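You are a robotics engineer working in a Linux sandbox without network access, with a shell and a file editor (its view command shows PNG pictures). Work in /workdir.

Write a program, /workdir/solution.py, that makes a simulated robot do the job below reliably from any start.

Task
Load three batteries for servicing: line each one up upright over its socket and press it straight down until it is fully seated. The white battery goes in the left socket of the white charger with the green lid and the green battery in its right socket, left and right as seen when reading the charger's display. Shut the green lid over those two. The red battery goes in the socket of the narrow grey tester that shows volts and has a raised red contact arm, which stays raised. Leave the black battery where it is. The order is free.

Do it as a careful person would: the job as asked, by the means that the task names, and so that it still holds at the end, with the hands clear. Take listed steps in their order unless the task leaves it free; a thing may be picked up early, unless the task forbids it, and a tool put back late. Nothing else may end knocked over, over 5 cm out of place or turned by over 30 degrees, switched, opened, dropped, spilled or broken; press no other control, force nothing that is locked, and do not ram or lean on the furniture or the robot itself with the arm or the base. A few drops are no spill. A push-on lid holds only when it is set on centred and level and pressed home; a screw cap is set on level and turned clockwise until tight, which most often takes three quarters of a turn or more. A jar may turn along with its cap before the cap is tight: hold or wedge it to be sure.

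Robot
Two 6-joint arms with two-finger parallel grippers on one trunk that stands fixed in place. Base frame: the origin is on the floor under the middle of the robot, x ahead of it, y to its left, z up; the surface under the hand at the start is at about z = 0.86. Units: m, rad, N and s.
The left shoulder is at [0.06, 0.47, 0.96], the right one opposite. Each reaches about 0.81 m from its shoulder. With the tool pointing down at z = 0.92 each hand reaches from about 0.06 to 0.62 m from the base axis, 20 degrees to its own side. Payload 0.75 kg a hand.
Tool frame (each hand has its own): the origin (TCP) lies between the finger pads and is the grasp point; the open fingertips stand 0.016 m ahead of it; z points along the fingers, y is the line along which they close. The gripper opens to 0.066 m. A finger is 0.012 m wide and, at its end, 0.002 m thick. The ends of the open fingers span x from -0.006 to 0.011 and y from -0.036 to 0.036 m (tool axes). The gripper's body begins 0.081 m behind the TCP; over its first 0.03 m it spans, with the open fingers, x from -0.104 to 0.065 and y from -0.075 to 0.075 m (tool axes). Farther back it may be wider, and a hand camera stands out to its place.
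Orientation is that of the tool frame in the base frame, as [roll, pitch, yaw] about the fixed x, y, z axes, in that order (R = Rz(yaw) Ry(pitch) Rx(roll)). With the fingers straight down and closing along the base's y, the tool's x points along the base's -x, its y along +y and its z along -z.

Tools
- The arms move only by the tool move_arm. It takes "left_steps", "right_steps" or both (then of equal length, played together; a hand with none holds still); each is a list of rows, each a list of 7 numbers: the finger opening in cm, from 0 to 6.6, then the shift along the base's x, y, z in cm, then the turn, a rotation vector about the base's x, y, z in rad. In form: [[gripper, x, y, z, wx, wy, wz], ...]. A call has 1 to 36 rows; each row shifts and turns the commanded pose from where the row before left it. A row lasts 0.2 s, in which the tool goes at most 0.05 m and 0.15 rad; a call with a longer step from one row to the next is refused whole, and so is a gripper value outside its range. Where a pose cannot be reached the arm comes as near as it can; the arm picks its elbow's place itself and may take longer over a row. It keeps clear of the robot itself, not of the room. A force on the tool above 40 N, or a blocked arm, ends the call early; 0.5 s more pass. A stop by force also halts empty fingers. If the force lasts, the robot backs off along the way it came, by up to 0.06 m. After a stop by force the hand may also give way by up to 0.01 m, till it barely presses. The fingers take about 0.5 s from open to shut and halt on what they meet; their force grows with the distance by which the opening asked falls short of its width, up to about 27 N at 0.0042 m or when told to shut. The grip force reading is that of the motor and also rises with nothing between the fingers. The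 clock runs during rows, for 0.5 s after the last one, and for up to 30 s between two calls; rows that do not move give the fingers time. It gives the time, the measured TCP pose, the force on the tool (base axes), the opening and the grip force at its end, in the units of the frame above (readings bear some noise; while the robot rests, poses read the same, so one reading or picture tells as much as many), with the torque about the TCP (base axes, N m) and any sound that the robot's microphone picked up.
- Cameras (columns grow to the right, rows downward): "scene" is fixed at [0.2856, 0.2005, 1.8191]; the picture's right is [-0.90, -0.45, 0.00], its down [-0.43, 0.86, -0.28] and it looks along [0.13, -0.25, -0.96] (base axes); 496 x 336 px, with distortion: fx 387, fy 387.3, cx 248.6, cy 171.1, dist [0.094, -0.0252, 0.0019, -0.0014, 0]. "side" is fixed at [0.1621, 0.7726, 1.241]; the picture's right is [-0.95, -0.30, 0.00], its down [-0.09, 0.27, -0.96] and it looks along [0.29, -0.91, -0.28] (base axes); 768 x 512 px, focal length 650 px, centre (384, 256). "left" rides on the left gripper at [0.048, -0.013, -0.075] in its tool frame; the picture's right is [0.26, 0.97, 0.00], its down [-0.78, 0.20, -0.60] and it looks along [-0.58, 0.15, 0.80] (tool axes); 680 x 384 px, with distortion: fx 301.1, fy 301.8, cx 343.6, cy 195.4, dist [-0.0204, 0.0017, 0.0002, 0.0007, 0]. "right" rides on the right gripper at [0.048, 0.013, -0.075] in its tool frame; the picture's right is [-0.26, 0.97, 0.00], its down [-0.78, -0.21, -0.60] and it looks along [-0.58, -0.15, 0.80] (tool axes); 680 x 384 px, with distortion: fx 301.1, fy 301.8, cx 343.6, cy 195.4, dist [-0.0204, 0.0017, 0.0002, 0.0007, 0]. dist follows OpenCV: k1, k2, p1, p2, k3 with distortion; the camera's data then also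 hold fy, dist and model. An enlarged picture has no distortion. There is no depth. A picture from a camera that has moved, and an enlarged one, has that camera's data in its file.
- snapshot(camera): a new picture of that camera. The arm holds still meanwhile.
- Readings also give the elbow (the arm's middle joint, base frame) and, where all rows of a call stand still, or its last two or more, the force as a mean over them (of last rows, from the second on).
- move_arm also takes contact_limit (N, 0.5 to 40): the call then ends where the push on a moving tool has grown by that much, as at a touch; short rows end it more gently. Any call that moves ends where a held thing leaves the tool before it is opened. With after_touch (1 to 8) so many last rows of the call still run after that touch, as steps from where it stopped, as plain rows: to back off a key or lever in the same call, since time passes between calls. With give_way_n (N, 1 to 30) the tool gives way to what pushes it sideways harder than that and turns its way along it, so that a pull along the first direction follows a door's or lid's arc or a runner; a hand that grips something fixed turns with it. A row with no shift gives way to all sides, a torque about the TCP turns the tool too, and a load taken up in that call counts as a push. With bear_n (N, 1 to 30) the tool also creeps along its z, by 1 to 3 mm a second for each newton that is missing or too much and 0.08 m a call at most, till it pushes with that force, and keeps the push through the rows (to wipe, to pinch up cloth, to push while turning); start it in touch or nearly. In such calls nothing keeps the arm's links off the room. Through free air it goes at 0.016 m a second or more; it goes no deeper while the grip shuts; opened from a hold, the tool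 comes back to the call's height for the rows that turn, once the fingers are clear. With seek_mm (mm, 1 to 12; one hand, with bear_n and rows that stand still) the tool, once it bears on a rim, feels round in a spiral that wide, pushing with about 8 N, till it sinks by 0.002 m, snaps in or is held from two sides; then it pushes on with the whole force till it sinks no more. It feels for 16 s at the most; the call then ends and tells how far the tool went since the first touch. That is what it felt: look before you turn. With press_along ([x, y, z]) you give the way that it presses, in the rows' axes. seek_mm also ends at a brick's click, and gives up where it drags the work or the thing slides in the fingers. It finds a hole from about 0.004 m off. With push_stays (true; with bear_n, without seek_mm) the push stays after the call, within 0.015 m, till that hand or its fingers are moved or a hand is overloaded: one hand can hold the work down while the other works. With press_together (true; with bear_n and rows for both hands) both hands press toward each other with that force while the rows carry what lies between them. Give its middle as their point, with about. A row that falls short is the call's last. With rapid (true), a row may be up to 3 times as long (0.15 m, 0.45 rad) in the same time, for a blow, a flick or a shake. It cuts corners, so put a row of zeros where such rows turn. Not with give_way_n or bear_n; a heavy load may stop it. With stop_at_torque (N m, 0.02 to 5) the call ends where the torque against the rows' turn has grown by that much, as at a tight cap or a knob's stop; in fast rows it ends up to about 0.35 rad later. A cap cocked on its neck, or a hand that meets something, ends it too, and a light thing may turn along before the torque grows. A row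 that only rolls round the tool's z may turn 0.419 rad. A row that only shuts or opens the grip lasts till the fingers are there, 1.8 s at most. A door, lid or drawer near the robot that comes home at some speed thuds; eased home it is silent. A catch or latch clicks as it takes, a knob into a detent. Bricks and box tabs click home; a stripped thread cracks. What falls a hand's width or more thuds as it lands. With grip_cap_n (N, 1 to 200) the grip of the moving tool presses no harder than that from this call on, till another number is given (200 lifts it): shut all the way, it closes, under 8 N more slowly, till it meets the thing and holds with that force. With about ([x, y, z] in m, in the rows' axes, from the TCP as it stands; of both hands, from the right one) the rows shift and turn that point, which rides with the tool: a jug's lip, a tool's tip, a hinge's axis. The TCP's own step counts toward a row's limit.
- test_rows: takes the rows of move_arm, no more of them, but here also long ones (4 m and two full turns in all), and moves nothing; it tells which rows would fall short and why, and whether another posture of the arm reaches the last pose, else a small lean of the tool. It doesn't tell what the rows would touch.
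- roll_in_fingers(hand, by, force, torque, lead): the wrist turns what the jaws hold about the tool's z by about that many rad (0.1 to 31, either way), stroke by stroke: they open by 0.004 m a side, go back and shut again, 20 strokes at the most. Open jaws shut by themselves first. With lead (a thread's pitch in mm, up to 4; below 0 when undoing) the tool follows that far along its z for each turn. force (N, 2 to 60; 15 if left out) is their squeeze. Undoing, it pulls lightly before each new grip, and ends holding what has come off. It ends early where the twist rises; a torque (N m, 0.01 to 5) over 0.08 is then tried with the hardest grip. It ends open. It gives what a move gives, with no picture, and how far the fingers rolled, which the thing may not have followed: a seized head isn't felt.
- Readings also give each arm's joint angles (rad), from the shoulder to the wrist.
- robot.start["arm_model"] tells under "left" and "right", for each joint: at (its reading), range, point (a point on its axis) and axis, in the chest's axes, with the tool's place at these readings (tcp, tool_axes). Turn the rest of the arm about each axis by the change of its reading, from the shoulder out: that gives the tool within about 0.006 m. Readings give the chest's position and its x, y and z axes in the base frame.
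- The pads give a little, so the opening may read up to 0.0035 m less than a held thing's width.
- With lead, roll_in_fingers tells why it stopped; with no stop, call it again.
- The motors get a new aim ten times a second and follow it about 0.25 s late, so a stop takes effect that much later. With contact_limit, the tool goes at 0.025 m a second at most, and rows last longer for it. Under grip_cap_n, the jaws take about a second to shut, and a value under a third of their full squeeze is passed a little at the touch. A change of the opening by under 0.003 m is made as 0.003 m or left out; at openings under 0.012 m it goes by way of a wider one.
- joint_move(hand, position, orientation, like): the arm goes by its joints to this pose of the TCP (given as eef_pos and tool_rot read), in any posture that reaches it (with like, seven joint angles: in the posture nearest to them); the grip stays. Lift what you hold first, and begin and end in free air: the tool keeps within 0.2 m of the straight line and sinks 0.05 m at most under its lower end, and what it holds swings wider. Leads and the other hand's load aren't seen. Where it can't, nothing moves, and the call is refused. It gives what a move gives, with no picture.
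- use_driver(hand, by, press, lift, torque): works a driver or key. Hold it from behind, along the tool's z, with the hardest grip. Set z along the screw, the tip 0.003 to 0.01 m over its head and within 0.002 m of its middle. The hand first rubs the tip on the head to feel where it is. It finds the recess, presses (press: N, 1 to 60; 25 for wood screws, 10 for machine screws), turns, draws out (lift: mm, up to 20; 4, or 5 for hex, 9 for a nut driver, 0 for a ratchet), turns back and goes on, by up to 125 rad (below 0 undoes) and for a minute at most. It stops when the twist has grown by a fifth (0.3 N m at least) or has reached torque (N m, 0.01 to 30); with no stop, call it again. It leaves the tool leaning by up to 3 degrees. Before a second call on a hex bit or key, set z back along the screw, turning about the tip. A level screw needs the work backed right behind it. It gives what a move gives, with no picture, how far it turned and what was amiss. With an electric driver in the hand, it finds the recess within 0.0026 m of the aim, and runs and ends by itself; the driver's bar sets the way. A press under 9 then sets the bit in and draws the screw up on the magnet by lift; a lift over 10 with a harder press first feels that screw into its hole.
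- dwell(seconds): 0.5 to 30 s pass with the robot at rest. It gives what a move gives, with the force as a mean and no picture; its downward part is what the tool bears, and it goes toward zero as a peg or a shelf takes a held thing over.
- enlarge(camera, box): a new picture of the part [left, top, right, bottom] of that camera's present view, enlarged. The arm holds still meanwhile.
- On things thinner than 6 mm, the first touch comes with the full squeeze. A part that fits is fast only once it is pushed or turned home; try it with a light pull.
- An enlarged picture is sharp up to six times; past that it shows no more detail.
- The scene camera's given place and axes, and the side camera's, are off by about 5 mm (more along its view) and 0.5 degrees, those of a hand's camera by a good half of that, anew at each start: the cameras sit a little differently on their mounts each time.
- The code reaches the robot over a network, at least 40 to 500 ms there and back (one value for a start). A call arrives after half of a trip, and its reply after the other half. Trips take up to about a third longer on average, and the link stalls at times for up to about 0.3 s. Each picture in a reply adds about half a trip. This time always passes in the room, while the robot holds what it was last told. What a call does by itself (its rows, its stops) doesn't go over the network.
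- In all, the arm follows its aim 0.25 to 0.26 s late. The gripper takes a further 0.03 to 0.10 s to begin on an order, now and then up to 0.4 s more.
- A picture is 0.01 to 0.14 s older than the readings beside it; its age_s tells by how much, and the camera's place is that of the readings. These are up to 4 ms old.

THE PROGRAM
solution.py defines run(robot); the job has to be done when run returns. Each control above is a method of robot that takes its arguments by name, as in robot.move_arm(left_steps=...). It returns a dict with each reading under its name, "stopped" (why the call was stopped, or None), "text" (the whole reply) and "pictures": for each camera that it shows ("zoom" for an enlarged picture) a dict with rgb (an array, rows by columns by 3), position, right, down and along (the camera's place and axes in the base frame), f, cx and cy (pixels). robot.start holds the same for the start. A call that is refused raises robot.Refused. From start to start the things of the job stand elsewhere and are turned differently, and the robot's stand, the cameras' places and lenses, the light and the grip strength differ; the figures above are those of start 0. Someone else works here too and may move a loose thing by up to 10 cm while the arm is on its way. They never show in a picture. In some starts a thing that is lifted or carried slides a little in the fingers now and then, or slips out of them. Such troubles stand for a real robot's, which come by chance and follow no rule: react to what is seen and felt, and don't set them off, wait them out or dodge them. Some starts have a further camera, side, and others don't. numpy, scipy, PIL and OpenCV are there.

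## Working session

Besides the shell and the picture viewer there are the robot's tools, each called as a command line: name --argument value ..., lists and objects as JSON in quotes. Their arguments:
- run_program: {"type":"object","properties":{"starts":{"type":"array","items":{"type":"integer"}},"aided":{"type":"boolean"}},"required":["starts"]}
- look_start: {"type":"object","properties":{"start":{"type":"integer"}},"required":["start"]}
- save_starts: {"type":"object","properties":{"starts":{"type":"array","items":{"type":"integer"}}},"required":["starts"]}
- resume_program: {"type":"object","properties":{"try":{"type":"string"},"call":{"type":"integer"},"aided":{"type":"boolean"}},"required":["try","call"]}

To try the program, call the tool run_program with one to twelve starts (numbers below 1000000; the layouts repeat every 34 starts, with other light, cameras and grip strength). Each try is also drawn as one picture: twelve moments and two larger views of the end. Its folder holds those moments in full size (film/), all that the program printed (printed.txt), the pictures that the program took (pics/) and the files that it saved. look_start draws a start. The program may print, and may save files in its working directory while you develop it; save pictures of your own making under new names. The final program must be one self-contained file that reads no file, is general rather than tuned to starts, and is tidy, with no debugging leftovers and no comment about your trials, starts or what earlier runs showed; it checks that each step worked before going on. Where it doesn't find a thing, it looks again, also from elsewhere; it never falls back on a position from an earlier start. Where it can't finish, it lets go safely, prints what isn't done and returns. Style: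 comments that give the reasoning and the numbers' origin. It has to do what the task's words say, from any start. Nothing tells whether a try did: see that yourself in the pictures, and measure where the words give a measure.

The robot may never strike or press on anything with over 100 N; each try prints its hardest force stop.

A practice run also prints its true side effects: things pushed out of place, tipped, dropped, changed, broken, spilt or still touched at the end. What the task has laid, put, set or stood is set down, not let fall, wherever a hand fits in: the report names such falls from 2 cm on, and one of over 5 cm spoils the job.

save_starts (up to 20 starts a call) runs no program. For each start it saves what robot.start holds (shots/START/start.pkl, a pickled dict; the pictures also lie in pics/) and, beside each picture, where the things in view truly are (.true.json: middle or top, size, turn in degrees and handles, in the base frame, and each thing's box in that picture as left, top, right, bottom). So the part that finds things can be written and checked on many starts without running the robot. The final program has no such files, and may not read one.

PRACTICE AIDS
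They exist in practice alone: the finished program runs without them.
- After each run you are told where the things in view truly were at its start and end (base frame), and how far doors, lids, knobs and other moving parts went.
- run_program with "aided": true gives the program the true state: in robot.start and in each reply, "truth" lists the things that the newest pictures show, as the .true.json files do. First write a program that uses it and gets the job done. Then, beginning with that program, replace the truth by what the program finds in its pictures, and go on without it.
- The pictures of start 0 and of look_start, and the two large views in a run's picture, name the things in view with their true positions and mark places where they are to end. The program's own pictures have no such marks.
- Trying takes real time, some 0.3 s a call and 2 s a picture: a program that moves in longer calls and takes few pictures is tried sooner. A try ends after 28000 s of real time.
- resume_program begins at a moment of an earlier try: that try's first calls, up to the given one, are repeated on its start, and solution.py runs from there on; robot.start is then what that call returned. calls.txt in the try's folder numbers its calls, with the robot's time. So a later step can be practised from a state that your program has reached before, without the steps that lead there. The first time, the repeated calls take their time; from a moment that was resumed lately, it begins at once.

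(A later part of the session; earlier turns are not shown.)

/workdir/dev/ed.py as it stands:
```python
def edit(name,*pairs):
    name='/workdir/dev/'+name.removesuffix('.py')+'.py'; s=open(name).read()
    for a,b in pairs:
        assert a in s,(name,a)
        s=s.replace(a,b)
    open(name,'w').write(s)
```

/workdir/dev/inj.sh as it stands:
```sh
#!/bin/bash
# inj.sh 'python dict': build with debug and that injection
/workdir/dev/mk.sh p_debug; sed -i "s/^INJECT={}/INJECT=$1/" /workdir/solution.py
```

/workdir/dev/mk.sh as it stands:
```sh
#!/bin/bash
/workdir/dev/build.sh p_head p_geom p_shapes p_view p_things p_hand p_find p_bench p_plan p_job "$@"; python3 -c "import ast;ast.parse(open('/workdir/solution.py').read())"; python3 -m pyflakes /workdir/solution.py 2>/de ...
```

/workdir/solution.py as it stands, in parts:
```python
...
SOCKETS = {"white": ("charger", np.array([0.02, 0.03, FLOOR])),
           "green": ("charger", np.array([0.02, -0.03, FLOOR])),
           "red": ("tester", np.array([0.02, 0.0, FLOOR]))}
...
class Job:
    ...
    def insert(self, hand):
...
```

```bash
cd /workdir; cat dev/p_bench.py dev/p_plan.py
```

```text
# ----------------------------------------------------------------------------------------------
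# What is on the bench. Places are as the scene camera gives them: all off by the same few
# millimetres, which each hand takes up when its own camera sights a thing.
# ----------------------------------------------------------------------------------------------
SPOTS = [0.5, 0, BENCH] + grid((0.27, 0.62, 0), 0.0025)  # the part of the bench that a hand can reach


class Bench:
    def __init__(self, robot):
        self.robot = robot
        self.places = {"charger": None, "tester": None}
        self.lid = LID_OPEN
        self.cells = []  # the batteries that rest on the bench
        self.seated, self.carried = set(), set()  # the colours of the others
        self.upset = False  # whether anything has gone wrong, so that a battery may have fallen
        self.clutter = self.free = np.zeros((0, 3))  # points in other things, and on the bare bench

    def socket(self, colour):
        """The middle of the floor of the socket that is meant for this battery."""
        device, floor = SOCKETS[colour]
        return self.places[device](floor)

    def shapes(self, device):
        """A device and the batteries seated in it, in its own frame."""
        shapes = charger_shapes() + lid_shapes(self.lid) if device == "charger" else tester_shapes()
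        for colour in self.seated:
            if SOCKETS[colour][0] == device:
                shapes += placed(battery_shapes(colour), Pose(SOCKETS[colour][1]))
        return shapes

    def scenery(self, but=None):
        return [shape for device, place in self.places.items() if device != but
                for shape in placed(self.shapes(device), place)]

    def loose(self, but=None):
        return [shape for colour, cell in self.named().items() if cell is not but
                for shape in placed(battery_shapes(colour), cell.pose)]

    def obstacles(self, but=None):
        """Points on all that a hand must keep clear of, but for one battery or device."""
        things = [placed(self.shapes(device), place) for device, place in self.places.items() if device != but]
        things += [placed(battery_shapes("black"), cell.pose) for cell in self.cells if cell is not but]
        return cKDTree(np.vstack([self.clutter, *(skin(shapes, 0.005) for shapes in things)]))

    def vacant(self, colour):
        """Spots with 5 cm of bare bench all round, those in front of this battery's socket first."""
        spots = self.free[cKDTree(np.vstack([self.clutter, *(cell.middle() for cell in self.cells), UP])).query(self.free)[0] > 0.05]
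        spots = spots[(gaps(self.scenery(), spots + 0.01 * UP) > 0.05)]
        return spots[np.argsort(np.linalg.norm(spots - self.socket(colour) + [0.18, 0, 0], axis=1))[:600:20]]

    def named(self):
        """The loose batteries by colour. There is one of each, so the likeliest pairing is taken."""
        colours = [colour for colour in COLOURS if colour not in self.seated | self.carried]
        beliefs = np.array([[cell.belief(colour) for cell in self.cells] for colour in colours])
        return {colours[i]: self.cells[j] for i, j in zip(*linear_sum_assignment(-np.log(beliefs)))}

    def believed(self, colour):
        cell = self.named().get(colour)
        return cell.belief(colour) if cell else 0.0

    def add(self, cells, earlier=()):
        """Take in batteries just found. What was learnt `earlier` of one in the same place still holds."""
        for cell in cells:
            for twin in [*self.cells, *earlier]:
                if np.linalg.norm(twin.middle() - cell.middle()) < 2 * CELL_RADIUS:
                    cell.votes, cell.doubts = cell.votes + twin.votes, twin.doubts
                    if twin in self.cells:
                        self.cells.remove(twin)
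                    break
            self.cells.append(cell)

    def survey(self):
        """Look the bench over with the scene camera."""
        view = take(self.robot, "scene")
        for device in self.places:
            self.locate(view, device)
        self.check_sockets(view)
        self.count_cells(view)
        self.map_clutter(view)

    def locate(self, view, device):
        fit = find_device(view, view.given, self.shapes(device), self.places[device])
        if device == "charger" and fit.pose:
            lid = find_lid(view, view.given.inv() @ fit.pose)
            if lid != self.lid:
                self.lid = lid
                fit = find_device(view, view.given, self.shapes(device), fit.pose)
        if fit.share < 0.4:
            raise Setback(f"the {device} is not to be seen")
        self.places[device] = fit.pose

    def check_sockets(self, view):
        """A seated battery shows its bright top where an empty socket is black."""
        for colour in sorted(self.seated):
            if SOCKETS[colour][0] == "tester" or self.lid == LID_OPEN:
                top = self.socket(colour) + CELL_LENGTH * UP + grid((0.004, 0.004, 0), 0.002)
                if np.mean(view.at(view.labels, view.given.inv()(top)) == COLOURS.index("white")) < 0.3:
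                    print(f"The {colour} battery is not in its socket.")
                    self.seated.remove(colour)

    def count_cells(self, view):
        """In the whole picture a battery is a speck of six pixels, so parts of it are enlarged fourfold:
        first where batteries were and where specks are, then the rest, until all are found."""
        earlier, self.cells = self.cells, []
        eye, width = view.given.inv(), view.size // 4
        bare = (view.labels == BARE).astype(np.float32)
        specks = (1 - bare) * (cv2.blur(bare, (21, 21)) > 0.8) * ~view.cover(placed(self.scenery(), eye))
        spots = SPOTS[view.shows(view.pixels(eye(SPOTS)), 10)]
        worth = view.at(cv2.blur(bare, (31, 31)) + 300 * specks, eye(spots))
        for cell in earlier:
            worth[np.linalg.norm(spots - cell.middle(), axis=1) < 0.03] += 100
        for _ in range(10):
            unknown = [colour for colour in COLOURS if colour not in self.seated | self.carried
                       and self.believed(colour) < 0.2]
            heat = np.zeros(bare.shape, np.float32)
            np.add.at(heat, tuple(view.pixels(eye(spots)).astype(int).T[::-1]), worth)
            heat = cv2.boxFilter(heat, -1, tuple(int(n) for n in width - 30), normalize=False,
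                                 borderType=cv2.BORDER_CONSTANT)
            if not unknown or heat.max() < 200:
                break
            middle = np.unravel_index(cv2.GaussianBlur(heat, (0, 0), 5).argmax(), heat.shape)[::-1]
            corner = np.clip(middle - width / 2, 0, view.size - width)
            zoom = take(self.robot, "scene", [*corner, *(corner + width)])
            self.add(find_cells(zoom, zoom.given, SPOTS, self.scenery(), self.upset), earlier)
            worth[zoom.shows(zoom.pixels(zoom.given.inv()(spots)), 35)] = 0

    def map_clutter(self, view):
        """One picture tells no heights. So whatever isn't bench or a known thing counts as high as the
        picture allows: up to 0.15 m, or 0.035 m if it is under 3.5 cm wide (cords, pens)."""
        eye, tone = view.given.inv(), cv2.blur(view.tones, (3, 3))
        wood = np.all(np.abs(tone[..., 1:]) < 0.12 * tone[..., :1], axis=2) & (tone[..., 0] > 0.6)
        _, parts, stats, _ = cv2.connectedComponentsWithStats(opened(wood, 7).astype(np.uint8))
        rows, columns = np.nonzero((parts > 0) & (stats[parts, cv2.CC_STAT_AREA] > 0.01 * wood.size))
        top = np.zeros(wood.shape, np.uint8)
        if len(rows):
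            cv2.fillConvexPoly(top, cv2.convexHull(np.c_[columns, rows].astype(np.int32)), 1)
        known = view.cover(placed(self.scenery() + self.loose(), eye))
        known = cv2.dilate(known.astype(np.uint8), np.ones((7, 7))) > 0
        other = opened((view.labels != BARE) & ~known, 2)
        feet = [0.55, 0, BENCH] + grid((0.4, 0.75, 0), 0.01)
        feet = feet[view.shows(view.pixels(eye(feet))) & (view.at(cv2.erode(top, np.ones((17, 17))), eye(feet)) > 0)]
        heights = np.arange(0.005, 0.15, 0.01)
        points = feet + np.outer(heights, UP)[:, None]
        wide = opened(other, int(0.035 * view.f[0] / (view.given.p[2] - BENCH)))
        solid = np.where(heights[:, None] < 0.04, view.at(other, eye(points)), view.at(wide, eye(points)))
        self.clutter = points[np.logical_and.accumulate(solid)]
        self.free = feet[view.at(opened(wood, 25) & (cv2.erode(top, np.ones((35, 35))) > 0), eye(feet))]


def opened(mask, width):
    """The mask without what is narrower than so many pixels."""
    disc = cv2.getStructuringElement(cv2.MORPH_ELLIPSE, (width, width))
    return cv2.morphologyEx(mask.astype(np.uint8), cv2.MORPH_OPEN, disc) > 0
# ----------------------------------------------------------------------------------------------
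# Planning. The charger is too far off for an upright hand, so a battery is gripped with the tool
# leaning, and keeps that lean until it is in its socket. It is round, so the heading is free at
# either end. `place` is a battery's pose on the bench or in a socket, with the hand on its -x side,
# and `held` its pose in the tool's frame.
# ----------------------------------------------------------------------------------------------
PAD = mm(2, 0, 8)  # the middle of the pads, in the tool's frame
TIP = mm(2, 0, 15)  # as far in as a lying battery gets before the fingertips meet the bench
GRIP_HEIGHT = 0.043  # over the foot: the fingertips then stay 8 mm over the rim of the socket
MOST_LEAN = np.radians(57)  # beyond this the camera loses sight of the socket
OPENING = 0.036  # 11 mm of room on either side of a battery
HAND_POINTS = skin(finger_shapes(OPENING) + wrist_shapes(), 0.014)
WRIST_CORNERS = np.vstack([shape.corners for shape in wrist_shapes()])


def grip_at(lean, pinch=PAD, spin=0.0):
    """`held` for a tool that leans so far from the battery's axis, and is spun so far about its own."""
    R = tool_axes(0, lean) @ about_z(spin)
    return Pose(GRIP_HEIGHT * UP - R @ pinch, R).inv()


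def lean_of(held):
    return np.arctan2(-held.R[0, 2], -held.R[2, 2])


def to_battery(place, held):
    """The tool's stations on its way to grip a battery. From each the camera, which rides behind the
    fingers and looks ahead, has all of the battery in view."""
    return [place @ held.inv() @ Pose(offset) for offset in mm((20, 0, -80), (7, 0, -28), (0, 0, 0))]


def to_socket(place, held):
    """The tool's stations on its way to a socket: the foot passes 8 mm over the rim, then goes straight down."""
    return [place @ Pose(offset) @ held.inv() for offset in mm((-60, 0, 40), (-25, 0, 34), (0, 0, 30), (0, 0, 0))]


def upright(hand, foot):
    """The ways for this hand to face a battery that stands at `foot`."""
    return [Pose(foot, about_z(hand.bearing(foot) + off)) for off in np.radians(np.arange(-100, 101, 10))]


def crowding(obstacles, poses, margin=0.025, points=HAND_POINTS):
    """A cost that grows as the hand comes within `margin` of anything, in the worst of these poses."""
    distances, _ = obstacles.query([pose(points) for pose in poses], distance_upper_bound=margin)
    nearness = (1 - distances / margin).clip(0)
    return 2 * np.max(np.sum(nearness ** 2, axis=1)) + 8 * nearness.max() ** 3


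def effort(hand, obstacles, place, held, stations=to_battery):
    """The cost of a way in. The hand would rather face away from its shoulder and from the robot."""
    poses = stations(place, held)
    cost, heading = hand.strain(poses), hand.heading(poses[-1])
    if not np.isfinite(cost) or poses[-1](WRIST_CORNERS)[:, 2].min() < BENCH + 0.012:
        return np.inf
    # Nothing should stand between the camera and the battery, either.
    points = np.vstack([HAND_POINTS, np.linspace(hand.mount.p, held(0.02 * UP), 12)[:8]])
    return (cost + 0.3 * (heading - hand.bearing(place.p)) ** 2 + 0.1 * heading ** 2
            + crowding(obstacles, poses, points=points))


def cheapest(options):
    """Of tuples that begin with a cost."""
    return min(options, key=lambda option: option[0], default=(np.inf, None))


def best_upright(hand, obstacles, foot, held, stations=to_battery):
    return cheapest((effort(hand, obstacles, place, held, stations), place) for place in upright(hand, foot))


def plan_pick(bench, hands, colour, cell):
    """The hand, place and grip with which to pick this battery up. A grip that won't do for the socket
    comes last: the battery then has to be put down and gripped anew."""
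    obstacles, options = bench.obstacles(but=cell), []
    for hand in hands:
        if cell.stands():
            for lean in np.radians(np.arange(15, 56, 5)):
                put, _ = best_upright(hand, obstacles, bench.socket(colour), grip_at(lean), to_socket)
                get, place = best_upright(hand, obstacles, cell.pose.p, grip_at(lean))
                # The more the tool leans, the less the camera sees of the socket.
                view = 4 * lean ** 2 + 60 * max(0, lean - np.pi / 4)
                options.append((get + view + (put if np.isfinite(put) else 60), hand, place, grip_at(lean)))
        else:
            for lean, spin in itertools.product(np.radians(np.arange(50, 131, 10)), (0, np.pi)):
                held = grip_at(lean, TIP, spin)
                standing = min(best_upright(hand, obstacles, spot, held)[0] for spot in bench.vacant(colour)[:3])
                options.append((effort(hand, obstacles, cell.pose, held) + min(standing, 30), hand, cell.pose, held))
    cost, *plan = cheapest(options)
    if not np.isfinite(cost):
        raise Setback(f"no hand reaches the {colour} battery")
    return plan


def plan_rest(bench, hand):
    """A free place on the bench for the held battery. It is stood up if the grip allows; else it is laid
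    so that it can be gripped for standing it up."""
    obstacles, spots = bench.obstacles(), bench.vacant(hand.colour)
    cost, place = cheapest(best_upright(hand, obstacles, spot, hand.held) for spot in spots)
    if cost > 20:
        raising = grip_at(np.radians(55), TIP)
        places = [Pose(spot + CELL_RADIUS * UP, about_z(a) @ about_y(np.pi / 2)) @ Pose(-MIDDLE)
                  for spot in spots for a in np.radians(np.arange(0, 360, 15))]
        laid = [(effort(hand, obstacles, p, hand.held) + effort(hand, obstacles, p, raising) + 10, p) for p in places]
        cost, place = cheapest([(cost, place), *laid])
    if not np.isfinite(cost):
        raise Setback(f"there is no free spot for the {hand.colour} battery")
    return place


def route(hand, obstacles, target):
    """Up, across and down to the target, no higher than it takes to pass everything with room to spare."""
    start, options = hand.pose(), []
    points = np.vstack([HAND_POINTS, hand.held(np.outer(mm(0, 12, 24), UP))]) if hand.held else HAND_POINTS
    for height in BENCH + np.arange(0.11, 0.28, 0.02):
        corners = [Pose([*pose.p[:2], max(pose.p[2], height)], pose.R) for pose in (start, target)]
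        across = hand.way(*corners, 0.02)
        options.append((crowding(obstacles, across, 0.045, points) + 10 * height, [*corners, target]))
    return cheapest(options)[1]


# The lid is so light that it slams as soon as it is tipped past the vertical. So the open hand takes
# its side edge between the fingers, askew: the rear finger tips it, and the front one bears it down.
# The way of the front fingertip, from the hinge in the charger's axes, for a hand coming from the right:
LID_WAY = mm((-8, 9, 36),  # 12 mm before the open lid; the rear fingertip is 10 mm in behind its edge
             (-30, 13, 36),  # the lid tips over and leans on the front finger
             (-54, 4, 36),
             (-65, -10, 22),  # the rear finger is out of the lid's way again
             (-73, -10, 6),  # from here on 18 mm under the tab's edge, which would wedge on a finger
             (-77, -10, -7),  # that did not follow its arc
             (-79, -10, -19))


def lid_poses(charger, heading, lean):
    """The tool's poses for shutting the lid: a place to look from, the way of the lid, and the way out."""
    side, R = np.sign(heading), tool_axes(heading, lean)
    tips = HINGE + LID_WAY * [1, side, 1]
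    back = about_z(heading) @ [-1, 0, 0]
    tips = [tips[0] + 0.07 * back + 0.02 * UP, tips[0] + 0.035 * back, *tips, tips[-1] + 0.02 * back]
    return [charger @ Pose(tip - R @ mm(2, 34 * side, 20), R) for tip in tips]


def plan_lid(bench, hands):
    obstacles, options = bench.obstacles(but="charger"), []
    for hand, heading, lean in itertools.product(hands, np.radians([-48, -42, -36, 36, 42, 48]),
                                                 np.radians(np.arange(40, 66, 5))):
        poses = lid_poses(bench.places["charger"], heading, lean)
        options.append((hand.strain(poses) + crowding(obstacles, poses) + 30 * (abs(heading) - np.radians(42)) ** 2
                        + 10 * (lean - np.radians(50)) ** 2, hand, poses))
    cost, *plan = cheapest(options)
    if not np.isfinite(cost):
        raise Setback("no hand reaches the lid")
    return plan
```

```bash
cd /workdir; cat dev/p_job.py dev/p_debug.py; cat dev/rep.py dev/lg.sh dev/sum.py dev/ed.py
```

```text
# ----------------------------------------------------------------------------------------------
# The job
# ----------------------------------------------------------------------------------------------
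class Job:
    def __init__(self, robot):
        readings = dict(robot.start)
        self.hands = [Hand(robot, readings, name) for name in ("left", "right")]
        self.robot, self.bench = robot, Bench(robot)

    # Seeing from a hand ---------------------------------------------------------------------------

    def sight(self, hand, view, device, spread, angle):
        """Correct the hand's pose by a device in its picture, if that shows within about `spread` metres
        and `angle` radians of where it should."""
        bench, eye = self.bench, hand.camera().inv()
        expected, pivot = eye @ bench.places[device], bench.places[device].inv()(hand.pose().p)
        others = placed(bench.scenery(but=device) + bench.loose(), eye) + hand.fingers() + hand.load()
        # A hand that is turned off its reading sees everything shifted, and rolled about the line of sight.
        guesses = [expected.nudged(np.r_[0, 0, 0, unit(expected.p) * roll], expected.p)
                   for roll in angle * np.array([0, -1, 1, -2, 2])]
        radius = 2 * (spread + angle * np.linalg.norm(expected.p))
        shifts = grid((radius, radius, 2 * spread), radius / 12)
        fit = track(view, bench.shapes(device), guesses, shifts, [spread] * 3 + [angle] * 3, others, pivot)
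        if fit.share < 0.45 or fit.count < 25:
            raise Setback(f"the {device} is not where it was")
        hand.correct(bench.places[device] @ fit.pose.inv())

    def view_from_above(self, hand, spot):
        """A picture from 0.21 m up that has the spot between the open fingers."""
        heading = 0.6 * hand.bearing(spot)
        poses = [Pose(spot + about_z(heading) @ [-back, 0, 0.21], tool_axes(heading, lean))
                 for back, lean in ((0.135, 0.26), (0.17, 0.4), (0.21, 0.55))]
        self.travel(hand, next((pose for pose in poses if hand.strain([pose]) < 1), poses[-1]))
        return hand.look()

    def calibrate(self, hand, device):
        """Find the camera's place on the hand, and by how much the hand's readings are off."""
        if not hand.calibrated:
            view = self.view_from_above(hand, self.bench.places[device].p)
            hand.find_mount(view)
            self.sight(hand, view, device, 0.008, 0.05)
            hand.calibrated = True

    def sight_battery(self, hand, colour, cell, spread, vote=False):
        """Correct the hand's position by the battery that it is about to grip, and check its colour."""
        view, camera = hand.look(), hand.camera()
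        eye = camera.inv()
        others = placed(self.bench.scenery() + self.bench.loose(but=cell), eye) + hand.fingers()
        fit = track(view, battery_shapes(colour, shaded=True), [eye @ cell.pose], grid([2.5 * spread] * 3, spread / 3),
                    [spread] * 3 + [0.015, 0.015, FIXED], others, MIDDLE, swell=1.0)
        if fit.share < 0.4 or fit.count < 15:
            cell.doubts += 1
            raise Setback(f"the {colour} battery is not where it was")
        if vote:
            _, votes = likeness(view, fit.pose(MIDDLE)[None], fit.pose.R[:, 2], view.cover(others))
            cell.votes = cell.votes + votes[0]
            if COLOURS[cell.votes.argmax()] != colour:
                raise Setback(f"what was taken for the {colour} battery is of another colour")
        hand.shift = hand.shift + cell.middle() - (camera @ fit.pose)(MIDDLE)

    def sight_load(self, hand, view):
        """Measure how the battery lies in the fingers. It can only slide and pivot between the pads."""
        tool = hand.mount.inv()
        others = placed(self.bench.scenery(), hand.camera().inv()) + hand.fingers()
        guesses = [tool @ hand.held.nudged([0, 0, 0, 0, pitch, 0], PAD) for pitch in (0, -0.1, 0.1, -0.25, 0.25)]
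        fit = track(view, battery_shapes(hand.colour, shaded=True), guesses, grid((0.01, 0, 0.01), 0.001) @ tool.R.T,
                    (0.002, 0.001, 0.004, 0.015, 0.03, FIXED), others, GRIP_HEIGHT * UP, swell=1.5)
        if fit.share > 0.4 and fit.count >= 15:
            hand.held = hand.mount @ fit.pose

    # Moving ---------------------------------------------------------------------------------------

    def travel(self, hand, target):
        above, beyond, _ = route(hand, self.bench.obstacles(), target)
        # Friction can leave a rising hand 3 cm short, so the height is checked before it moves across.
        hand.settle(above, (0.02, 0.02, 0.01), step=0.015)
        hand.glide(beyond, step=0.025 if hand.held else 0.04)
        hand.settle(target, 0.006, step=0.012)

    def retire(self, but=None):
        """Take both hands straight up and out of the scene camera's way."""
        for hand in self.hands:
            now = hand.pose()
            if hand is not but and np.linalg.norm(now.p - hand.parking.p) > 0.05:
                hand.settle(Pose([*now.p[:2], max(now.p[2], BENCH + 0.13)], now.R), (0.02, 0.02, 0.01), step=0.015)
                hand.opening = 0 if hand.held else 0.066
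                hand.glide(Pose([*hand.pose().p[:2], max(now.p[2], BENCH + 0.2)], now.R), hand.parking, step=0.04)

    # Steps ----------------------------------------------------------------------------------------

    def search(self, colour):
        """Look with the hands' cameras for a battery that the scene camera doesn't show for certain."""
        bench, cell = self.bench, self.bench.named().get(colour)
        spots = [np.array([x, y, BENCH]) for x in (0.5, 0.62) for y in np.arange(-0.4, 0.41, 0.2)]
        spots.sort(key=lambda spot: np.linalg.norm(spot - bench.socket(colour)))
        if cell and cell.belief(colour) > 0.01:
            spots.insert(0, np.array([cell.pose.p[0] + 0.03, cell.pose.p[1], BENCH]))
        for spot in spots:
            hand = self.hands[int(spot[1] < 0)]
            self.retire(but=hand)
            self.calibrate(hand, "tester" if hand.name == "left" else "charger")
            view, camera = self.view_from_above(hand, spot), hand.camera()
            bench.add(find_cells(view, camera, SPOTS, bench.scenery() + placed(hand.fingers(), camera), True))
            if bench.believed(colour) > 0.15:
                break
        self.retire()

    def pick(self, hand, colour, cell, place, held):
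        first, second, goal = to_battery(place, held)
        hand.opening = OPENING
        self.travel(hand, first)
        self.sight_battery(hand, colour, cell, 0.008, vote=True)
        for pose, near in ((second, 0.003), (goal, 0.0015)):
            hand.settle(pose, (near, near, 0.004))
            self.sight_battery(hand, colour, cell, 0.003)
        hand.settle(goal, (0.0015, 0.0015, 0.0025))
        if not hand.settle(goal, (0.0025, 0.0025, 0.0035)):
            raise Setback(f"the hand does not get to the {colour} battery")
        hand.set_fingers(0)
        # The pads give, so that a battery of 14 mm reads as 12.
        if not 0.009 < hand.read("finger_gap") < 0.016:
            hand.set_fingers(OPENING)
            raise Setback(f"the fingers missed the {colour} battery")
        # The jaws have centred it and laid it along their pads.
        held = hand.pose().inv() @ place
        axis, pinch = held.R[:, 2], held(GRIP_HEIGHT * UP)
        hand.held = held.nudged([0, -pinch[1], 0, *np.cross(axis, axis * [1, 0, 1])], pinch)
        hand.colour = colour
        self.bench.cells.remove(cell)
        hand.settle(hand.pose().shifted(0.05 * UP), (0.01, 0.01, 0.012))
        self.sight_load(hand, hand.look())

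    def lower(self, hand, goal):
        """Lower the hand toward its goal in steps of 3 mm until it presses, then ease off again. The force
        reading is mostly friction, so the push counts from its value at the last free step: 5 N at the
        goal, 9 N above it. Gives how far above the goal the hand has stopped."""
        free, owed = 12.0, 0.0
        for _ in range(50):
            before = hand.pose().p[2]
            hand.follow([Pose([*goal.p[:2], before - 0.003], goal.R)])
            sunk, push = before - hand.pose().p[2], hand.read("contact_force")[2]
            height = hand.pose().p[2] - goal.p[2]
            free, owed = (max(push, 3), 0.0) if sunk > 0.002 else (free, owed + 0.003 - sunk)
            if owed > 0.005 and push > min(free + (5 if height < 0.002 else 9), 28) or height < -0.008:
                break
        hand.follow([hand.pose().shifted(min(owed, 0.015) * UP)])
        return height

    def let_go(self, hand, way_out):
        hand.held, hand.colour = None, None
        hand.set_fingers(0.034)
        hand.settle(hand.pose().shifted(0.02 * UP), (0.01, 0.01, 0.008))
        hand.glide(*way_out)

    def insert(self, hand):
        colour, device, socket = hand.colour, SOCKETS[hand.colour][0], self.bench.socket(hand.colour)
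        cost, place = best_upright(hand, self.bench.obstacles(), socket, hand.held, to_socket)
        if not (np.isfinite(cost) and 0 < lean_of(hand.held) < MOST_LEAN):
            return self.put_down(hand)

        def station(k, aside=(0, 0, 0)):
            return to_socket(place @ Pose(aside), hand.held)[k]

        def look(spread, angle):
            view = hand.look()
            self.sight(hand, view, device, spread, angle)
            self.sight_load(hand, view)

        self.travel(hand, station(0))
        look(0.005, 0.02)
        hand.settle(station(1), 0.003)
        look(0.002, 0.01)
        # The camera judges distance worst, so after a landing on the rim, nearer and farther come first.
        for aside in mm((0, 0, 0), (0, 0, 0), (-2.5, 0, 0), (2.5, 0, 0), (0, -2, 0), (0, 2, 0)):
            hand.settle(station(2, aside), (0.0015, 0.0015, 0.004))
            look(0.001, 0.005)
            hand.settle(station(2, aside), (0.001, 0.001, 0.004))
            if self.lower(hand, station(3, aside)) < 0.012:
                # The picture tells whether it is the battery that has gone down, or only the fingers.
                self.sight_load(hand, hand.look())
                if (hand.pose() @ hand.held).p[2] < socket[2] + 0.004:
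                    self.bench.seated.add(colour)
                    return self.let_go(hand, [station(1), station(0)])
            hand.settle(Pose([*hand.pose().p[:2], station(2).p[2]], hand.pose().R), (0.01, 0.01, 0.004))
        raise Setback(f"the {colour} battery does not go into its socket")

    def put_down(self, hand):
        place = plan_rest(self.bench, hand)
        self.travel(hand, to_battery(place, hand.held)[-1].shifted(0.02 * UP))
        self.sight_load(hand, hand.look())
        first, _, goal = to_battery(place, hand.held)
        hand.settle(goal.shifted(0.012 * UP), 0.004)
        self.lower(hand, goal)
        self.bench.add([Cell(place, 1.0, 1000.0 * (np.array(COLOURS) == hand.colour))])
        self.let_go(hand, [first])

    def fetch(self, colour):
        if self.bench.believed(colour) < 0.1:
            self.search(colour)
        if self.bench.believed(colour) < 0.02:
            raise Setback(f"the {colour} battery is not to be seen")
        cell = self.bench.named()[colour]
        hand, place, held = plan_pick(self.bench, self.hands, colour, cell)
        self.calibrate(hand, SOCKETS[colour][0])
        self.pick(hand, colour, cell, place, held)
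        return hand

    def shut_lid(self):
        hand, poses = plan_lid(self.bench, self.hands)
        self.calibrate(hand, "charger")
        self.travel(hand, poses[0])
        self.sight(hand, hand.look(), "charger", 0.005, 0.02)
        hand.settle(poses[1], 0.003)
        self.sight(hand, hand.look(), "charger", 0.002, 0.01)
        hand.settle(poses[1], 0.003)
        for start, target in zip(poses[1:], poses[2:]):
            hand.creep(start, target)

    def undone(self):
        return [colour for colour in SOCKETS if colour not in self.bench.seated] + ["lid"] * (self.bench.lid > 0)

    def possible(self, step):
        if step == "lid":
            return {"white", "green"} <= self.bench.seated and self.bench.lid == LID_OPEN
        return step == "red" or self.bench.lid == LID_OPEN

    def run(self):
        """Each round surveys the bench and does one step, the one tried least often. So whatever has been
        moved or dropped is found again, and each step is checked by the next round."""
        tries = collections.Counter()
        for _ in range(24):
            try:
                self.retire()
                self.bench.carried = {hand.colour for hand in self.hands if hand.held}
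                self.bench.survey()
                holder = next((hand for hand in self.hands if hand.held), None)
                steps = [step for step in self.undone() if self.possible(step) and tries[step] < 7]
                if not steps and not holder:
                    break
                step = holder.colour if holder else min(steps, key=lambda step: tries[step])
                tries[step] += 1
                if step == "lid":
                    self.shut_lid()
                elif tries[step] < 7:
                    self.insert(holder or self.fetch(step))
                elif holder:
                    self.put_down(holder)
            except (Setback, self.robot.Refused) as reason:
                print(f"Setback: {reason}.")
                self.bench.upset = True
        for step in self.undone():
            print("Not done: the lid is not shut." if step == "lid" else f"Not done: the {step} battery is not loaded.")


def run(robot):
    Job(robot).run()
import pickle, time, traceback
SEATED=[]
INJECT={}
np.set_printoptions(precision=1,suppress=True,linewidth=220)
DBG=dict(n=0,truth={},robot=None,log=open('log.txt','w'),fits=[])
def say(*a): print(f"[{DBG['n']}]",*a,file=DBG['log'],flush=True)
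class Spy:
    def __init__(s,r): s.r=r; s.start=r.start; s.Refused=r.Refused; s.note(r.start)
    def note(s,rep):
        T=rep.get('truth')
        if T: DBG['truth']=T['things'] if isinstance(T,dict) else T
        for t in DBG['truth']:
            if t['name']=='battery charger lid' and abs(t['now']-DBG.get('lid',100.2))>.25:
                DBG['lid']=t['now']; j=DBG.get('job'); h=j and j.hands[1]
                say('LID',t['now'],j and (j.bench.places['charger'].inv()(h.pose()(mm(2,34,20)))-HINGE)*1000)
    def __getattr__(s,k):
        def f(**a):
            rep=getattr(s.r,k)(**a); DBG['n']+=1
            if DBG.get('job'): DBG['job'].hands[0].readings.update(rep)
            s.note(rep); DBG.setdefault('calls',[]).append((k,a,{x:v for x,v in rep.items() if x not in('pictures','text')}))
            odd=[x for x in rep if 'joints allow' not in x and 'mean force' not in x and x!='taken' and 'times; it' not in x and x not in s.start and x not in('stopped','text','pictures','truth')]
            if rep['stopped'] or odd: say('!!',k,rep['stopped'],{x:rep[x] for x in odd})
            return rep
        return f
def T_():
    out=[]
    for t in DBG['truth']:
        if 'batter' in t['name'] and ('rechargeable' in t['name'] or 'alkaline' in t['name']): out.append(t)
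    return out
def true_near(p):
    c=[(np.linalg.norm(np.array(t['centre'])-p),i,t) for i,t in enumerate(T_()) if 'centre' in t]
    return min(c)[2] if c else None
def true_well(p):
    c=[np.array(t['top']) for t in DBG['truth'] if 'well' in t['name'] and 'top' in t]
    return min(c,key=lambda w:np.linalg.norm(w-p)) if c else None
_track=track
def track(*a,**k):
    f=_track(*a,**k); DBG['fits'].append(f"{f.share:.2f}/{f.count}"); return f
def fits():
    s=' '.join(DBG['fits']); DBG['fits'].clear(); return s
def wrap(cls,name,after):
    f=getattr(cls,name)
    def g(self,*a,**k):
        hand=a[0] if a and isinstance(a[0],Hand) else self if isinstance(self,Hand) else None
        before=(hand.pose(),hand.held,hand.mount) if hand else None
        try: r=f(self,*a,**k)
        except Setback as e: say(name,'SETBACK',e,fits()); raise
        after(self,before,r,*a,**k); return r
    setattr(cls,name,g)
def dpose(a,b): return f"d={(b.p-a.p)*1000} r={np.degrees(turn_of(b.R@a.R.T))}"
def load_state(job,hand,colour):
    B=hand.pose()@hand.held; s=job.bench.socket(colour); t=true_near(B(MIDDLE)); w=true_well(s)
    out=f"est mid-sock {(B(MIDDLE)-s)*1000} lean {np.degrees(B.R[:2,2])}"
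    if t and w is not None: out+=f" err {(B(MIDDLE)-s-np.array(t['centre'])+w)*1000} tilt {t.get('tilt')}"
        
    return out
wrap(Job,'sight',lambda s,b,r,hand,view,dev,*a,**k: say('sight',hand.name,dev,fits(),dpose(b[0],hand.pose())))
wrap(Hand,'find_mount',lambda s,b,r,view: say('mount',s.name,fits(),dpose(b[2],s.mount)))
wrap(Job,'sight_battery',lambda s,b,r,hand,col,cell,sp,**k: say('battery',col,fits(),(hand.pose().p-b[0].p)*1000,'pad-axis',(hand.pose()(PAD)-cell.pose.p)*1000))
wrap(Job,'sight_load',lambda s,b,r,hand,view: say('load',hand.colour,fits(),dpose(b[1],hand.held),load_state(s,hand,hand.colour)))
wrap(Bench,'survey',lambda s,b,r: say('survey',{d:(p.p[:2]*1000,round(np.degrees(turn_of(p.R)[2]),1)) for d,p in s.places.items()},'lid',round(np.degrees(s.lid)),{c:(k.pose.p[:2]*1000,round(float(k.belief(c)),2),'' if k.stands() else 'LYING') for c,k in s.named().items()},len(s.cells)))
wrap(Job,'lower',lambda s,b,r,hand,*a: say('lowered to',round(r*1000,1),' '.join(DBG.pop('steps',[]))))
_settle=Hand.settle
def settle(s,target,near,**k):
    n=DBG['n']; r=_settle(s,target,near,**k)
    if not r: say('  settle',r,DBG['n']-n,dpose(target,s.pose()))
    return r
Hand.settle=settle
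_lower=Job.lower
def lower(s,hand,goal):
    f=hand.follow; DBG['steps']=[]
    def follow(*a,**k):
        r=f(*a,**k); d=(hand.pose().p-goal.p)*1000; DBG['steps'].append(f"({d[0]:.1f},{d[1]:.1f},{d[2]:.1f}|{hand.read('contact_force')[2]:.0f})"); return r
    hand.follow=follow
    try: return _lower(s,hand,goal)
    finally: del hand.follow
Job.lower=lower
_plan=plan_pick
def plan_pick(b,h,c,cell):
    r=_plan(b,h,c,cell); say('plan',c,r[0].name,'lean',round(np.degrees(lean_of(r[2]))),'heading',round(np.degrees(r[0].heading(r[1]@r[2].inv()))),'' if cell.stands() else 'LYING'); return r
_rest=plan_rest
def plan_rest(b,h):
    r=_rest(b,h); say('rest',h.colour,r.p*1000,'axis',r.R[:,2]*100,'hd',round(np.degrees(h.heading(r@h.held.inv())))); return r
_take=take
def take(robot,camera,box=None):
    v=_take(robot,camera,box); j=DBG.get('job')
    if j and camera!='scene':
        h=[h for h in j.hands if h.name==camera][0]
        DBG.setdefault('states',{})[DBG['n']]=dict(hand=camera,pose=(h.pose().p,h.pose().R),mount=(h.mount.p,h.mount.R),colour=h.colour,held=h.held and (h.held.p,h.held.R),gap=float(h.read('finger_gap')),places={d:(p.p,p.R) for d,p in j.bench.places.items()},cells={c:(k.pose.p,k.pose.R) for c,k in j.bench.named().items()},lid=j.bench.lid,seated=set(j.bench.seated),carried=set(j.bench.carried),truth=DBG['truth'])
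    return v
_survey=Bench.survey
def survey(b):
    _survey(b)
    DBG.setdefault('surveys',{})[DBG['n']]=dict(places={d:(p.p,p.R) for d,p in b.places.items()},seated=set(b.seated),lid=b.lid,truth=DBG['truth'])
    if INJECT.get('zoom'):
        v=View(DBG['robot'].start['pictures']['scene'])
        for d in b.places:
            c=np.clip(v.pixels(v.given.inv()(b.places[d]([.02,0,.04])))-v.size/8,0,v.size*.75); take(b.robot,'scene',[*c,*(c+v.size//4)])
    k=DBG['nsurvey']=DBG.get('nsurvey',0)+1
    if k in INJECT.get('move',{}):
        what,d,a=INJECT['move'][k]; say('INJECT move',what,d,a)
        if what in b.places: b.places[what]=Pose(b.places[what].p+[*d,0],about_z(a)@b.places[what].R)
        else: c=b.named()[what]; c.pose=c.pose.shifted([*d,0])
Bench.survey=survey
_follow=Hand.follow
def follow(h,poses,still=1):
    if h.held and len(poses)>2 and INJECT.get('drop'):
        k=DBG['ncarry']=DBG.get('ncarry',0)+1
        if h.colour in INJECT['drop'] and k==INJECT['drop'][h.colour][0]:
            m=max(1,int(len(poses)*INJECT['drop'].pop(h.colour)[1])); _follow(h,poses[:m])
            say('INJECT drop',h.colour,(h.pose()@h.held).p*1000)
            h.robot.move_arm(**{h.name+'_steps':[[1.7,.25,.2,0,0,0,0]]*3+[[0,0,0,0,0,0,0]]*3})
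            return _follow(h,[],1)
    return _follow(h,poses,still)
Hand.follow=follow
_pick=Job.pick
def pick(*a):
    DBG['npick']=DBG.get('npick',0)+1; DBG['ncarry']=0; return _pick(*a)
Job.pick=pick
def run(robot):
    DBG['robot']=robot
    j=DBG['job']=Job(Spy(robot))
    j.bench.seated=set(SEATED)
    try: j.run()
    except Exception: print(traceback.format_exc())
    pickle.dump(DBG.get('states'),open('states.pkl','wb')); pickle.dump(DBG.get('surveys'),open('surveys.pkl','wb')); pickle.dump(DBG.get('calls'),open('calls.pkl','wb')); say('end')
import sys,time; sys.path.insert(0,'/workdir/dev')
from load import load; load(globals(),'p_head','p_geom','p_shapes','p_view','p_things','p_hand','p_find','p_bench','p_plan','p_job','tools')
class R0: start=pickle.load(open('/workdir/shots/0/start.pkl','rb'))
def states(run):
    d=glob.glob(f'/workdir/runs/{run}*')[0]; S=pickle.load(open(d+'/states.pkl','rb'))
    pics=[f for f in sorted(glob.glob(d+'/pics/*.png'),key=lambda f:int(os.path.basename(f).split('_')[0])) if ('left' in f or 'right' in f) and not os.path.basename(f).startswith('000')]
    assert len(pics)==len(S),(len(pics),len(S))
    return {n:(S[n],f) for n,f in zip(sorted(S),pics)}
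def rebuild(st,f):
    j=Job(R0); h=[h for h in j.hands if h.name==st['hand']][0]; P=Pose(*st['pose']); h.readings=dict(h.readings)
    h.readings[h.name+'_eef_pos']=P.p; h.readings[h.name+'_tool_rot']=Rotation.from_matrix(P.R).as_euler('xyz'); h.readings[h.name+'_finger_gap']=st['gap']
    h.colour=st.get('colour') or next(iter(st['carried']),None); h.mount=Pose(*st['mount']); h.held=st['held'] and Pose(*st['held']); b=j.bench; b.places={d:Pose(*p) for d,p in st['places'].items()}; b.seated=set(st['seated']); b.carried=set(st['carried']); b.lid=st.get('lid',LID_OPEN)
    cells={c:Cell(Pose(*p),1,np.eye(4)[COLOURS.index(c)]*300) for c,p in st['cells'].items()}; b.cells=list(cells.values())
    v=View(loadpic(f)); h.look=lambda:v
    return j,h,v,cells
LAST=[]
_t=track
def track(view,shapes,guesses,shifts,sigma,others=(),*a,**k):
    f=_t(view,shapes,guesses,shifts,sigma,others,*a,**k); LAST.append((f,placed(shapes,f.pose),others)); return f
def crop(v,im,shapes,up,half=(110,90)):
    c=np.mean([v.pixels(s.middle()) for s in shapes],0); c=np.clip(c,half,v.size-half).astype(int)
    return im[(c[1]-half[1])*up:(c[1]+half[1])*up,(c[0]-half[0])*up:(c[0]+half[0])*up]
#!/bin/bash
# lg.sh RUN [grep pattern]
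cat /workdir/runs/$1*/log.txt | grep -v "joints allow\|'taken'\|times; it" | sed 's/np.float64//g; s/array//g; s/  */ /g; s/\[ /[/g; s/ \]/]/g; s/((/(/g; s/))/)/g' | grep -E "${2:-.}"
# sum.py RUNPREFIX: anomalies in the logs
import glob,re,sys,numpy as np
num=lambda s:np.array(s.split(),float)
for d in sorted(glob.glob('/workdir/runs/'+sys.argv[1]+'*')):
    out=[];errs=[];tilt=0;prev={}
    for l in open(d+'/log.txt'):
        l=re.sub(r'np.float64|array','',l); n=l.split(']')[0][1:]
        m=re.search(r'\] load (\w+) ([\d.]+)/\d+ d=\[(.*?)\] r=\[(.*?)\](?:.*err \[(.*?)\] tilt (\w+))?',l)
        if m:
            if np.linalg.norm(num(m[3]))>2 or np.linalg.norm(num(m[4]))>2 or float(m[2])<.55: out.append(f'{n} load {m[1]} {m[2]} d{num(m[3])} r{num(m[4])} tilt {m[6]}')
            if m[5]: errs.append(np.abs(num(m[5])).max()); tilt=max(tilt,int(m[6]))
        m=re.search(r'\] battery (\w+) ([\d.]+)/\d+ \[(.*?)\]',l)
        if m and (np.linalg.norm(num(m[3]))>6 or float(m[2])<.55): out.append(f'{n} battery {m[1]} {m[2]} {num(m[3])}')
        m=re.search(r'\] lowered to ([-\d.]+)',l)
        if m and abs(float(m[1]))>2: out.append(f'{n} lowered {m[1]}')
        if 'SETBACK' in l or 'LYING' in l or ('!!' in l and 'thud' not in l): out.append(re.sub(' +',' ',l.strip())[:150])
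        m=re.search(r'plan (\w+) (\w+) lean (\d+) heading (-?\d+)',l)
        if m: prev[m[1]]=f'{m[2][0]}{m[3]}/{m[4]}'
    print(d.split('/')[-1],' '.join(prev.values()),'maxerr',max(errs,default=None),'tilt',tilt); [print('    ',o) for o in out]
def edit(name,*pairs):
    name='/workdir/dev/'+name.removesuffix('.py')+'.py'; s=open(name).read()
    for a,b in pairs:
        assert a in s,(name,a)
        s=s.replace(a,b)
    open(name,'w').write(s)
```

```bash
cd /workdir; python3 - <<'E'
import sys; sys.path.insert(0,'dev')
from ed import edit
edit('p_job',('''        return [colour for colour in SOCKETS if colour not in self.bench.seated] + ["lid"] * (self.bench.lid > 0)''',
'''        return [colour for colour in SOCKETS if colour not in self.bench.seated] + (["lid"] if self.bench.lid else [])'''))
E
dev/inj.sh "dict(zoom=1,drop=dict(white=(1,1.0),green=(1,1.0),red=(1,1.0)))"; grep -n "^INJECT" solution.py; cat dev/tools.py dev/load.py
```

```text
1354:INJECT=dict(zoom=1,drop=dict(white=(1,1.0),green=(1,1.0),red=(1,1.0)))
import pickle,json,glob,os
from PIL import Image
np.set_printoptions(precision=4,suppress=True,linewidth=200)
def loadpic(path):
    d=json.load(open(path.replace('.png','.json'))); d['rgb']=np.array(Image.open(path).convert('RGB')); return d
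def draw(view,shapes,others=(),up=1,reach=2,img=None,gain=1):
    im=img if img is not None else cv2.resize(np.clip(255*(view.rgb/255)**(1/gain),0,255).astype(np.uint8),None,fx=up,fy=up,interpolation=cv2.INTER_CUBIC)
    e=Edges(view,shapes,others)
    if len(e)==0: return im
    gap,clear=e.offsets(view,reach)
    for p,g,c in zip(e.pixels,gap,clear):
        col=(0,255,255) if (c>.5 and abs(g)<1) else (255,0,255)
        cv2.circle(im,tuple(int(v) for v in np.rint(((p+.5)*up-.5)*16)),14,col,-1,cv2.LINE_AA,4)
    return im
def mont(ims,cols,out='/tmp/m.png',scale=1):
    ims=[Image.open(f) if isinstance(f,str) else Image.fromarray(np.asarray(f).astype(np.uint8)) for f in ims]
    if scale!=1: ims=[i.resize((int(i.width*scale),int(i.height*scale)),Image.LANCZOS) for i in ims]
    w=max(i.width for i in ims);h=max(i.height for i in ims)
    M=Image.new('RGB',(w*cols,h*((len(ims)+cols-1)//cols)))
    for i,im in enumerate(ims): M.paste(im,((i%cols)*w,(i//cols)*h))
    M.save(out)
def truth(s):
    out=[];seen=set()
    for f in sorted(glob.glob(f'/workdir/shots/{s}/pics/*.true.json')):
        for t in json.load(open(f))['things']:
            key=(t['name'],tuple(t.get('centre',t.get('top'))))
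            if key not in seen: seen.add(key); out.append(t)
    g=lambda n:[np.array(t['centre']) for t in out if t['name']==n]
    w=[np.array(t['top']) for t in out if t['name']=='battery charger first well'][0]
    c=w-[.02,.03,.022]; r=g('rechargeable battery'); a=g('alkaline battery')
    r=sorted(r,key=lambda p:-p[1]); a=sorted(a,key=lambda p:-p[1]); f=lambda p:np.r_[p[:2],.86]
    return dict(charger=c,tester=c+[-.1,.17,0],white=f(r[0]),green=f(r[1]),red=f(a[0]),black=c+[-.21,-.02,0])
def load(g,*names):
    for n in names: exec(compile(open(f'/workdir/dev/{n}.py').read(),n,'exec'),g)
```

run_program --starts '[961,320]' --aided true

```text
start 961: the program ran to its end; ended at 537 s after 308 calls; force stops 0; side effects: none; picture: runs/017_start961/film.png
truly, at the start (base frame, m): rechargeable battery middle [0.365, 0.02, 0.885], turned 99.0 degrees; battery charger first well top [0.57, -0.02, 0.882], turned -90.0 degrees; rechargeable battery middle [0.454, -0.111, 0.885], turned -179.0 degrees; battery charger second well top [0.57, -0.08, 0.882], turned -90.0 degrees; battery charger lid middle [0.619, -0.05, 0.97], turned to 100.2 degrees (shut 0.0, open 105.0); alkaline battery middle [0.375, 0.332, 0.885], turned 77.0 degrees; battery tester well top [0.47, 0.12, 0.882], turned -90.0 degrees; alkaline battery middle [0.34, -0.07, 0.885], turned 90.0 degrees; battery tester test button middle [0.432, 0.092, 0.885], slid to -0.0 (shut 0.0, open 0.003); battery tester contact lid middle [0.518, 0.12, 0.97], turned to 100.1 degrees (shut 0.0, open 105.0); light bulb middle [0.408, -0.29, 0.917], turned 90.0 degrees; battery tester middle [0.45, 0.12, 0.898], turned -90.0 degrees; light bulb middle [0.408, -0.385, 0.917],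 turned 90.0 degrees; battery charger middle [0.55, -0.05, 0.896], turned -90.0 degrees; bulb stand middle [0.408, -0.385, 0.871], turned -90.0 degrees; drive eraser start button middle [0.653, 0.18, 1.003], slid to -0.0 (shut 0.0, open 0.003)
truly, at the end (base frame, m): rechargeable battery middle [0.569, -0.021, 0.907], turned 83.0 degrees; battery charger first well top [0.57, -0.02, 0.882], turned -90.0 degrees; rechargeable battery middle [0.568, -0.082, 0.907], turned 165.0 degrees; battery charger second well top [0.57, -0.08, 0.882], turned -90.0 degrees; battery charger lid middle [0.578, -0.05, 0.937], turned to 0.4 degrees (shut 0.0, open 105.0); alkaline battery middle [0.468, 0.118, 0.907], turned -91.0 degrees; battery tester well top [0.47, 0.12, 0.882], turned -90.0 degrees; alkaline battery middle [0.34, -0.07, 0.885], turned 90.0 degrees; light bulb middle [0.408, -0.29, 0.917], turned 90.0 degrees; light bulb middle [0.408, -0.385, 0.917], turned 90.0 degrees; battery tester test button middle [0.432, 0.092, 0.885], slid to -0.0 (shut 0.0, open 0.003)
truly, parts that move: battery charger lid turns from 0 (shut) to 105 (open) degrees: 100.2 at the start, 0.4 to 100.8 on the way, 0.4 at the end; battery tester test button slides from 0 (shut) to 3 (open) mm: -0 at the start, -0 to -0 on the way, -0 at the end; battery tester contact lid turns from 0 (shut) to 105 (open) degrees: 100.1 at the start, 100.1 to 100.7 on the way, 100.7 at the end; drive eraser start button slides from 0 (shut) to 3 (open) mm: -0 at the start, -0 to -0 on the way, -0 at the end; bulb tester test button slides from 0 (shut) to 3 (open) mm: -0 at the start, -0 to -0 on the way, -0 at the end; drive eraser drawer slides from 0 (shut) to 170 (open) mm: 0 at the start, 0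 to 0 on the way, 0 at the end
Setback: the battery has slipped out of the right hand.
Setback: the battery has slipped out of the right hand.
Setback: the battery has slipped out of the left hand.

start 320: the program ran to its end; ended at 494 s after 319 calls; force stops 0; side effects: none; picture: runs/017_start320/film.png
truly, at the start (base frame, m): rechargeable battery middle [0.465, -0.004, 0.885], turned -108.0 degrees; battery charger first well top [0.57, -0.07, 0.882], turned -90.0 degrees; rechargeable battery middle [0.364, -0.15, 0.885], turned -170.0 degrees; battery charger second well top [0.57, -0.13, 0.882], turned -90.0 degrees; battery charger lid middle [0.619, -0.1, 0.97], turned to 100.2 degrees (shut 0.0, open 105.0); alkaline battery middle [0.471, 0.184, 0.885], turned -53.0 degrees; battery tester well top [0.47, 0.07, 0.882], turned -90.0 degrees; alkaline battery middle [0.34, -0.12, 0.885], turned 90.0 degrees; light bulb middle [0.408, -0.34, 0.917], turned 90.0 degrees; battery tester test button middle [0.432, 0.042, 0.885], slid to -0.0 (shut 0.0, open 0.003); battery tester contact lid middle [0.518, 0.07, 0.97], turned to 100.1 degrees (shut 0.0, open 105.0); battery tester middle [0.45, 0.07, 0.898], turned -90.0 degrees; light bulb middle [0.408, -0.435, 0.917], turned 90.0 degrees; battery charger middle [0.55, -0.1, 0.896], turned -90.0 degrees; bulb stand middle [0.408, -0.435, 0.871], turned -90.0 degrees; hard drive middle [0.378, 0.385, 0.873], turned -90.0 degrees
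truly, at the end (base frame, m): rechargeable battery middle [0.571, -0.071, 0.907], turned -171.0 degrees; battery charger first well top [0.57, -0.07, 0.882], turned -90.0 degrees; rechargeable battery middle [0.57, -0.13, 0.907], turned -143.0 degrees; battery charger second well top [0.57, -0.13, 0.882], turned -90.0 degrees; battery charger lid middle [0.578, -0.1, 0.937], turned to 0.4 degrees (shut 0.0, open 105.0); alkaline battery middle [0.471, 0.071, 0.907], turned -48.0 degrees; battery tester well top [0.47, 0.07, 0.882], turned -90.0 degrees; alkaline battery middle [0.34, -0.12, 0.885], turned 90.0 degrees; light bulb middle [0.408, -0.34, 0.917], turned 90.0 degrees; hard drive middle [0.378, 0.385, 0.873], turned -90.0 degrees; light bulb middle [0.408, -0.435, 0.917], turned 90.0 degrees; battery tester test button middle [0.432, 0.042, 0.885], slid to -0.0 (shut 0.0, open 0.003)
truly, parts that move: battery charger lid turns from 0 (shut) to 105 (open) degrees: 100.2 at the start, 0.4 to 100.6 on the way, 0.4 at the end; battery tester test button slides from 0 (shut) to 3 (open) mm: -0 at the start, -0 to -0 on the way, -0 at the end; battery tester contact lid turns from 0 (shut) to 105 (open) degrees: 100.1 at the start, 100.1 to 100.6 on the way, 100.6 at the end; drive eraser start button slides from 0 (shut) to 3 (open) mm: -0 at the start, -0 to -0 on the way, -0 at the end; drive eraser drawer slides from 0 (shut) to 170 (open) mm: 0 at the start, 0 to 0 on the way, 0 at the end
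Setback: the battery has slipped out of the right hand.
Setback: the battery has slipped out of the right hand.
Setback: the battery has slipped out of the left hand.
```

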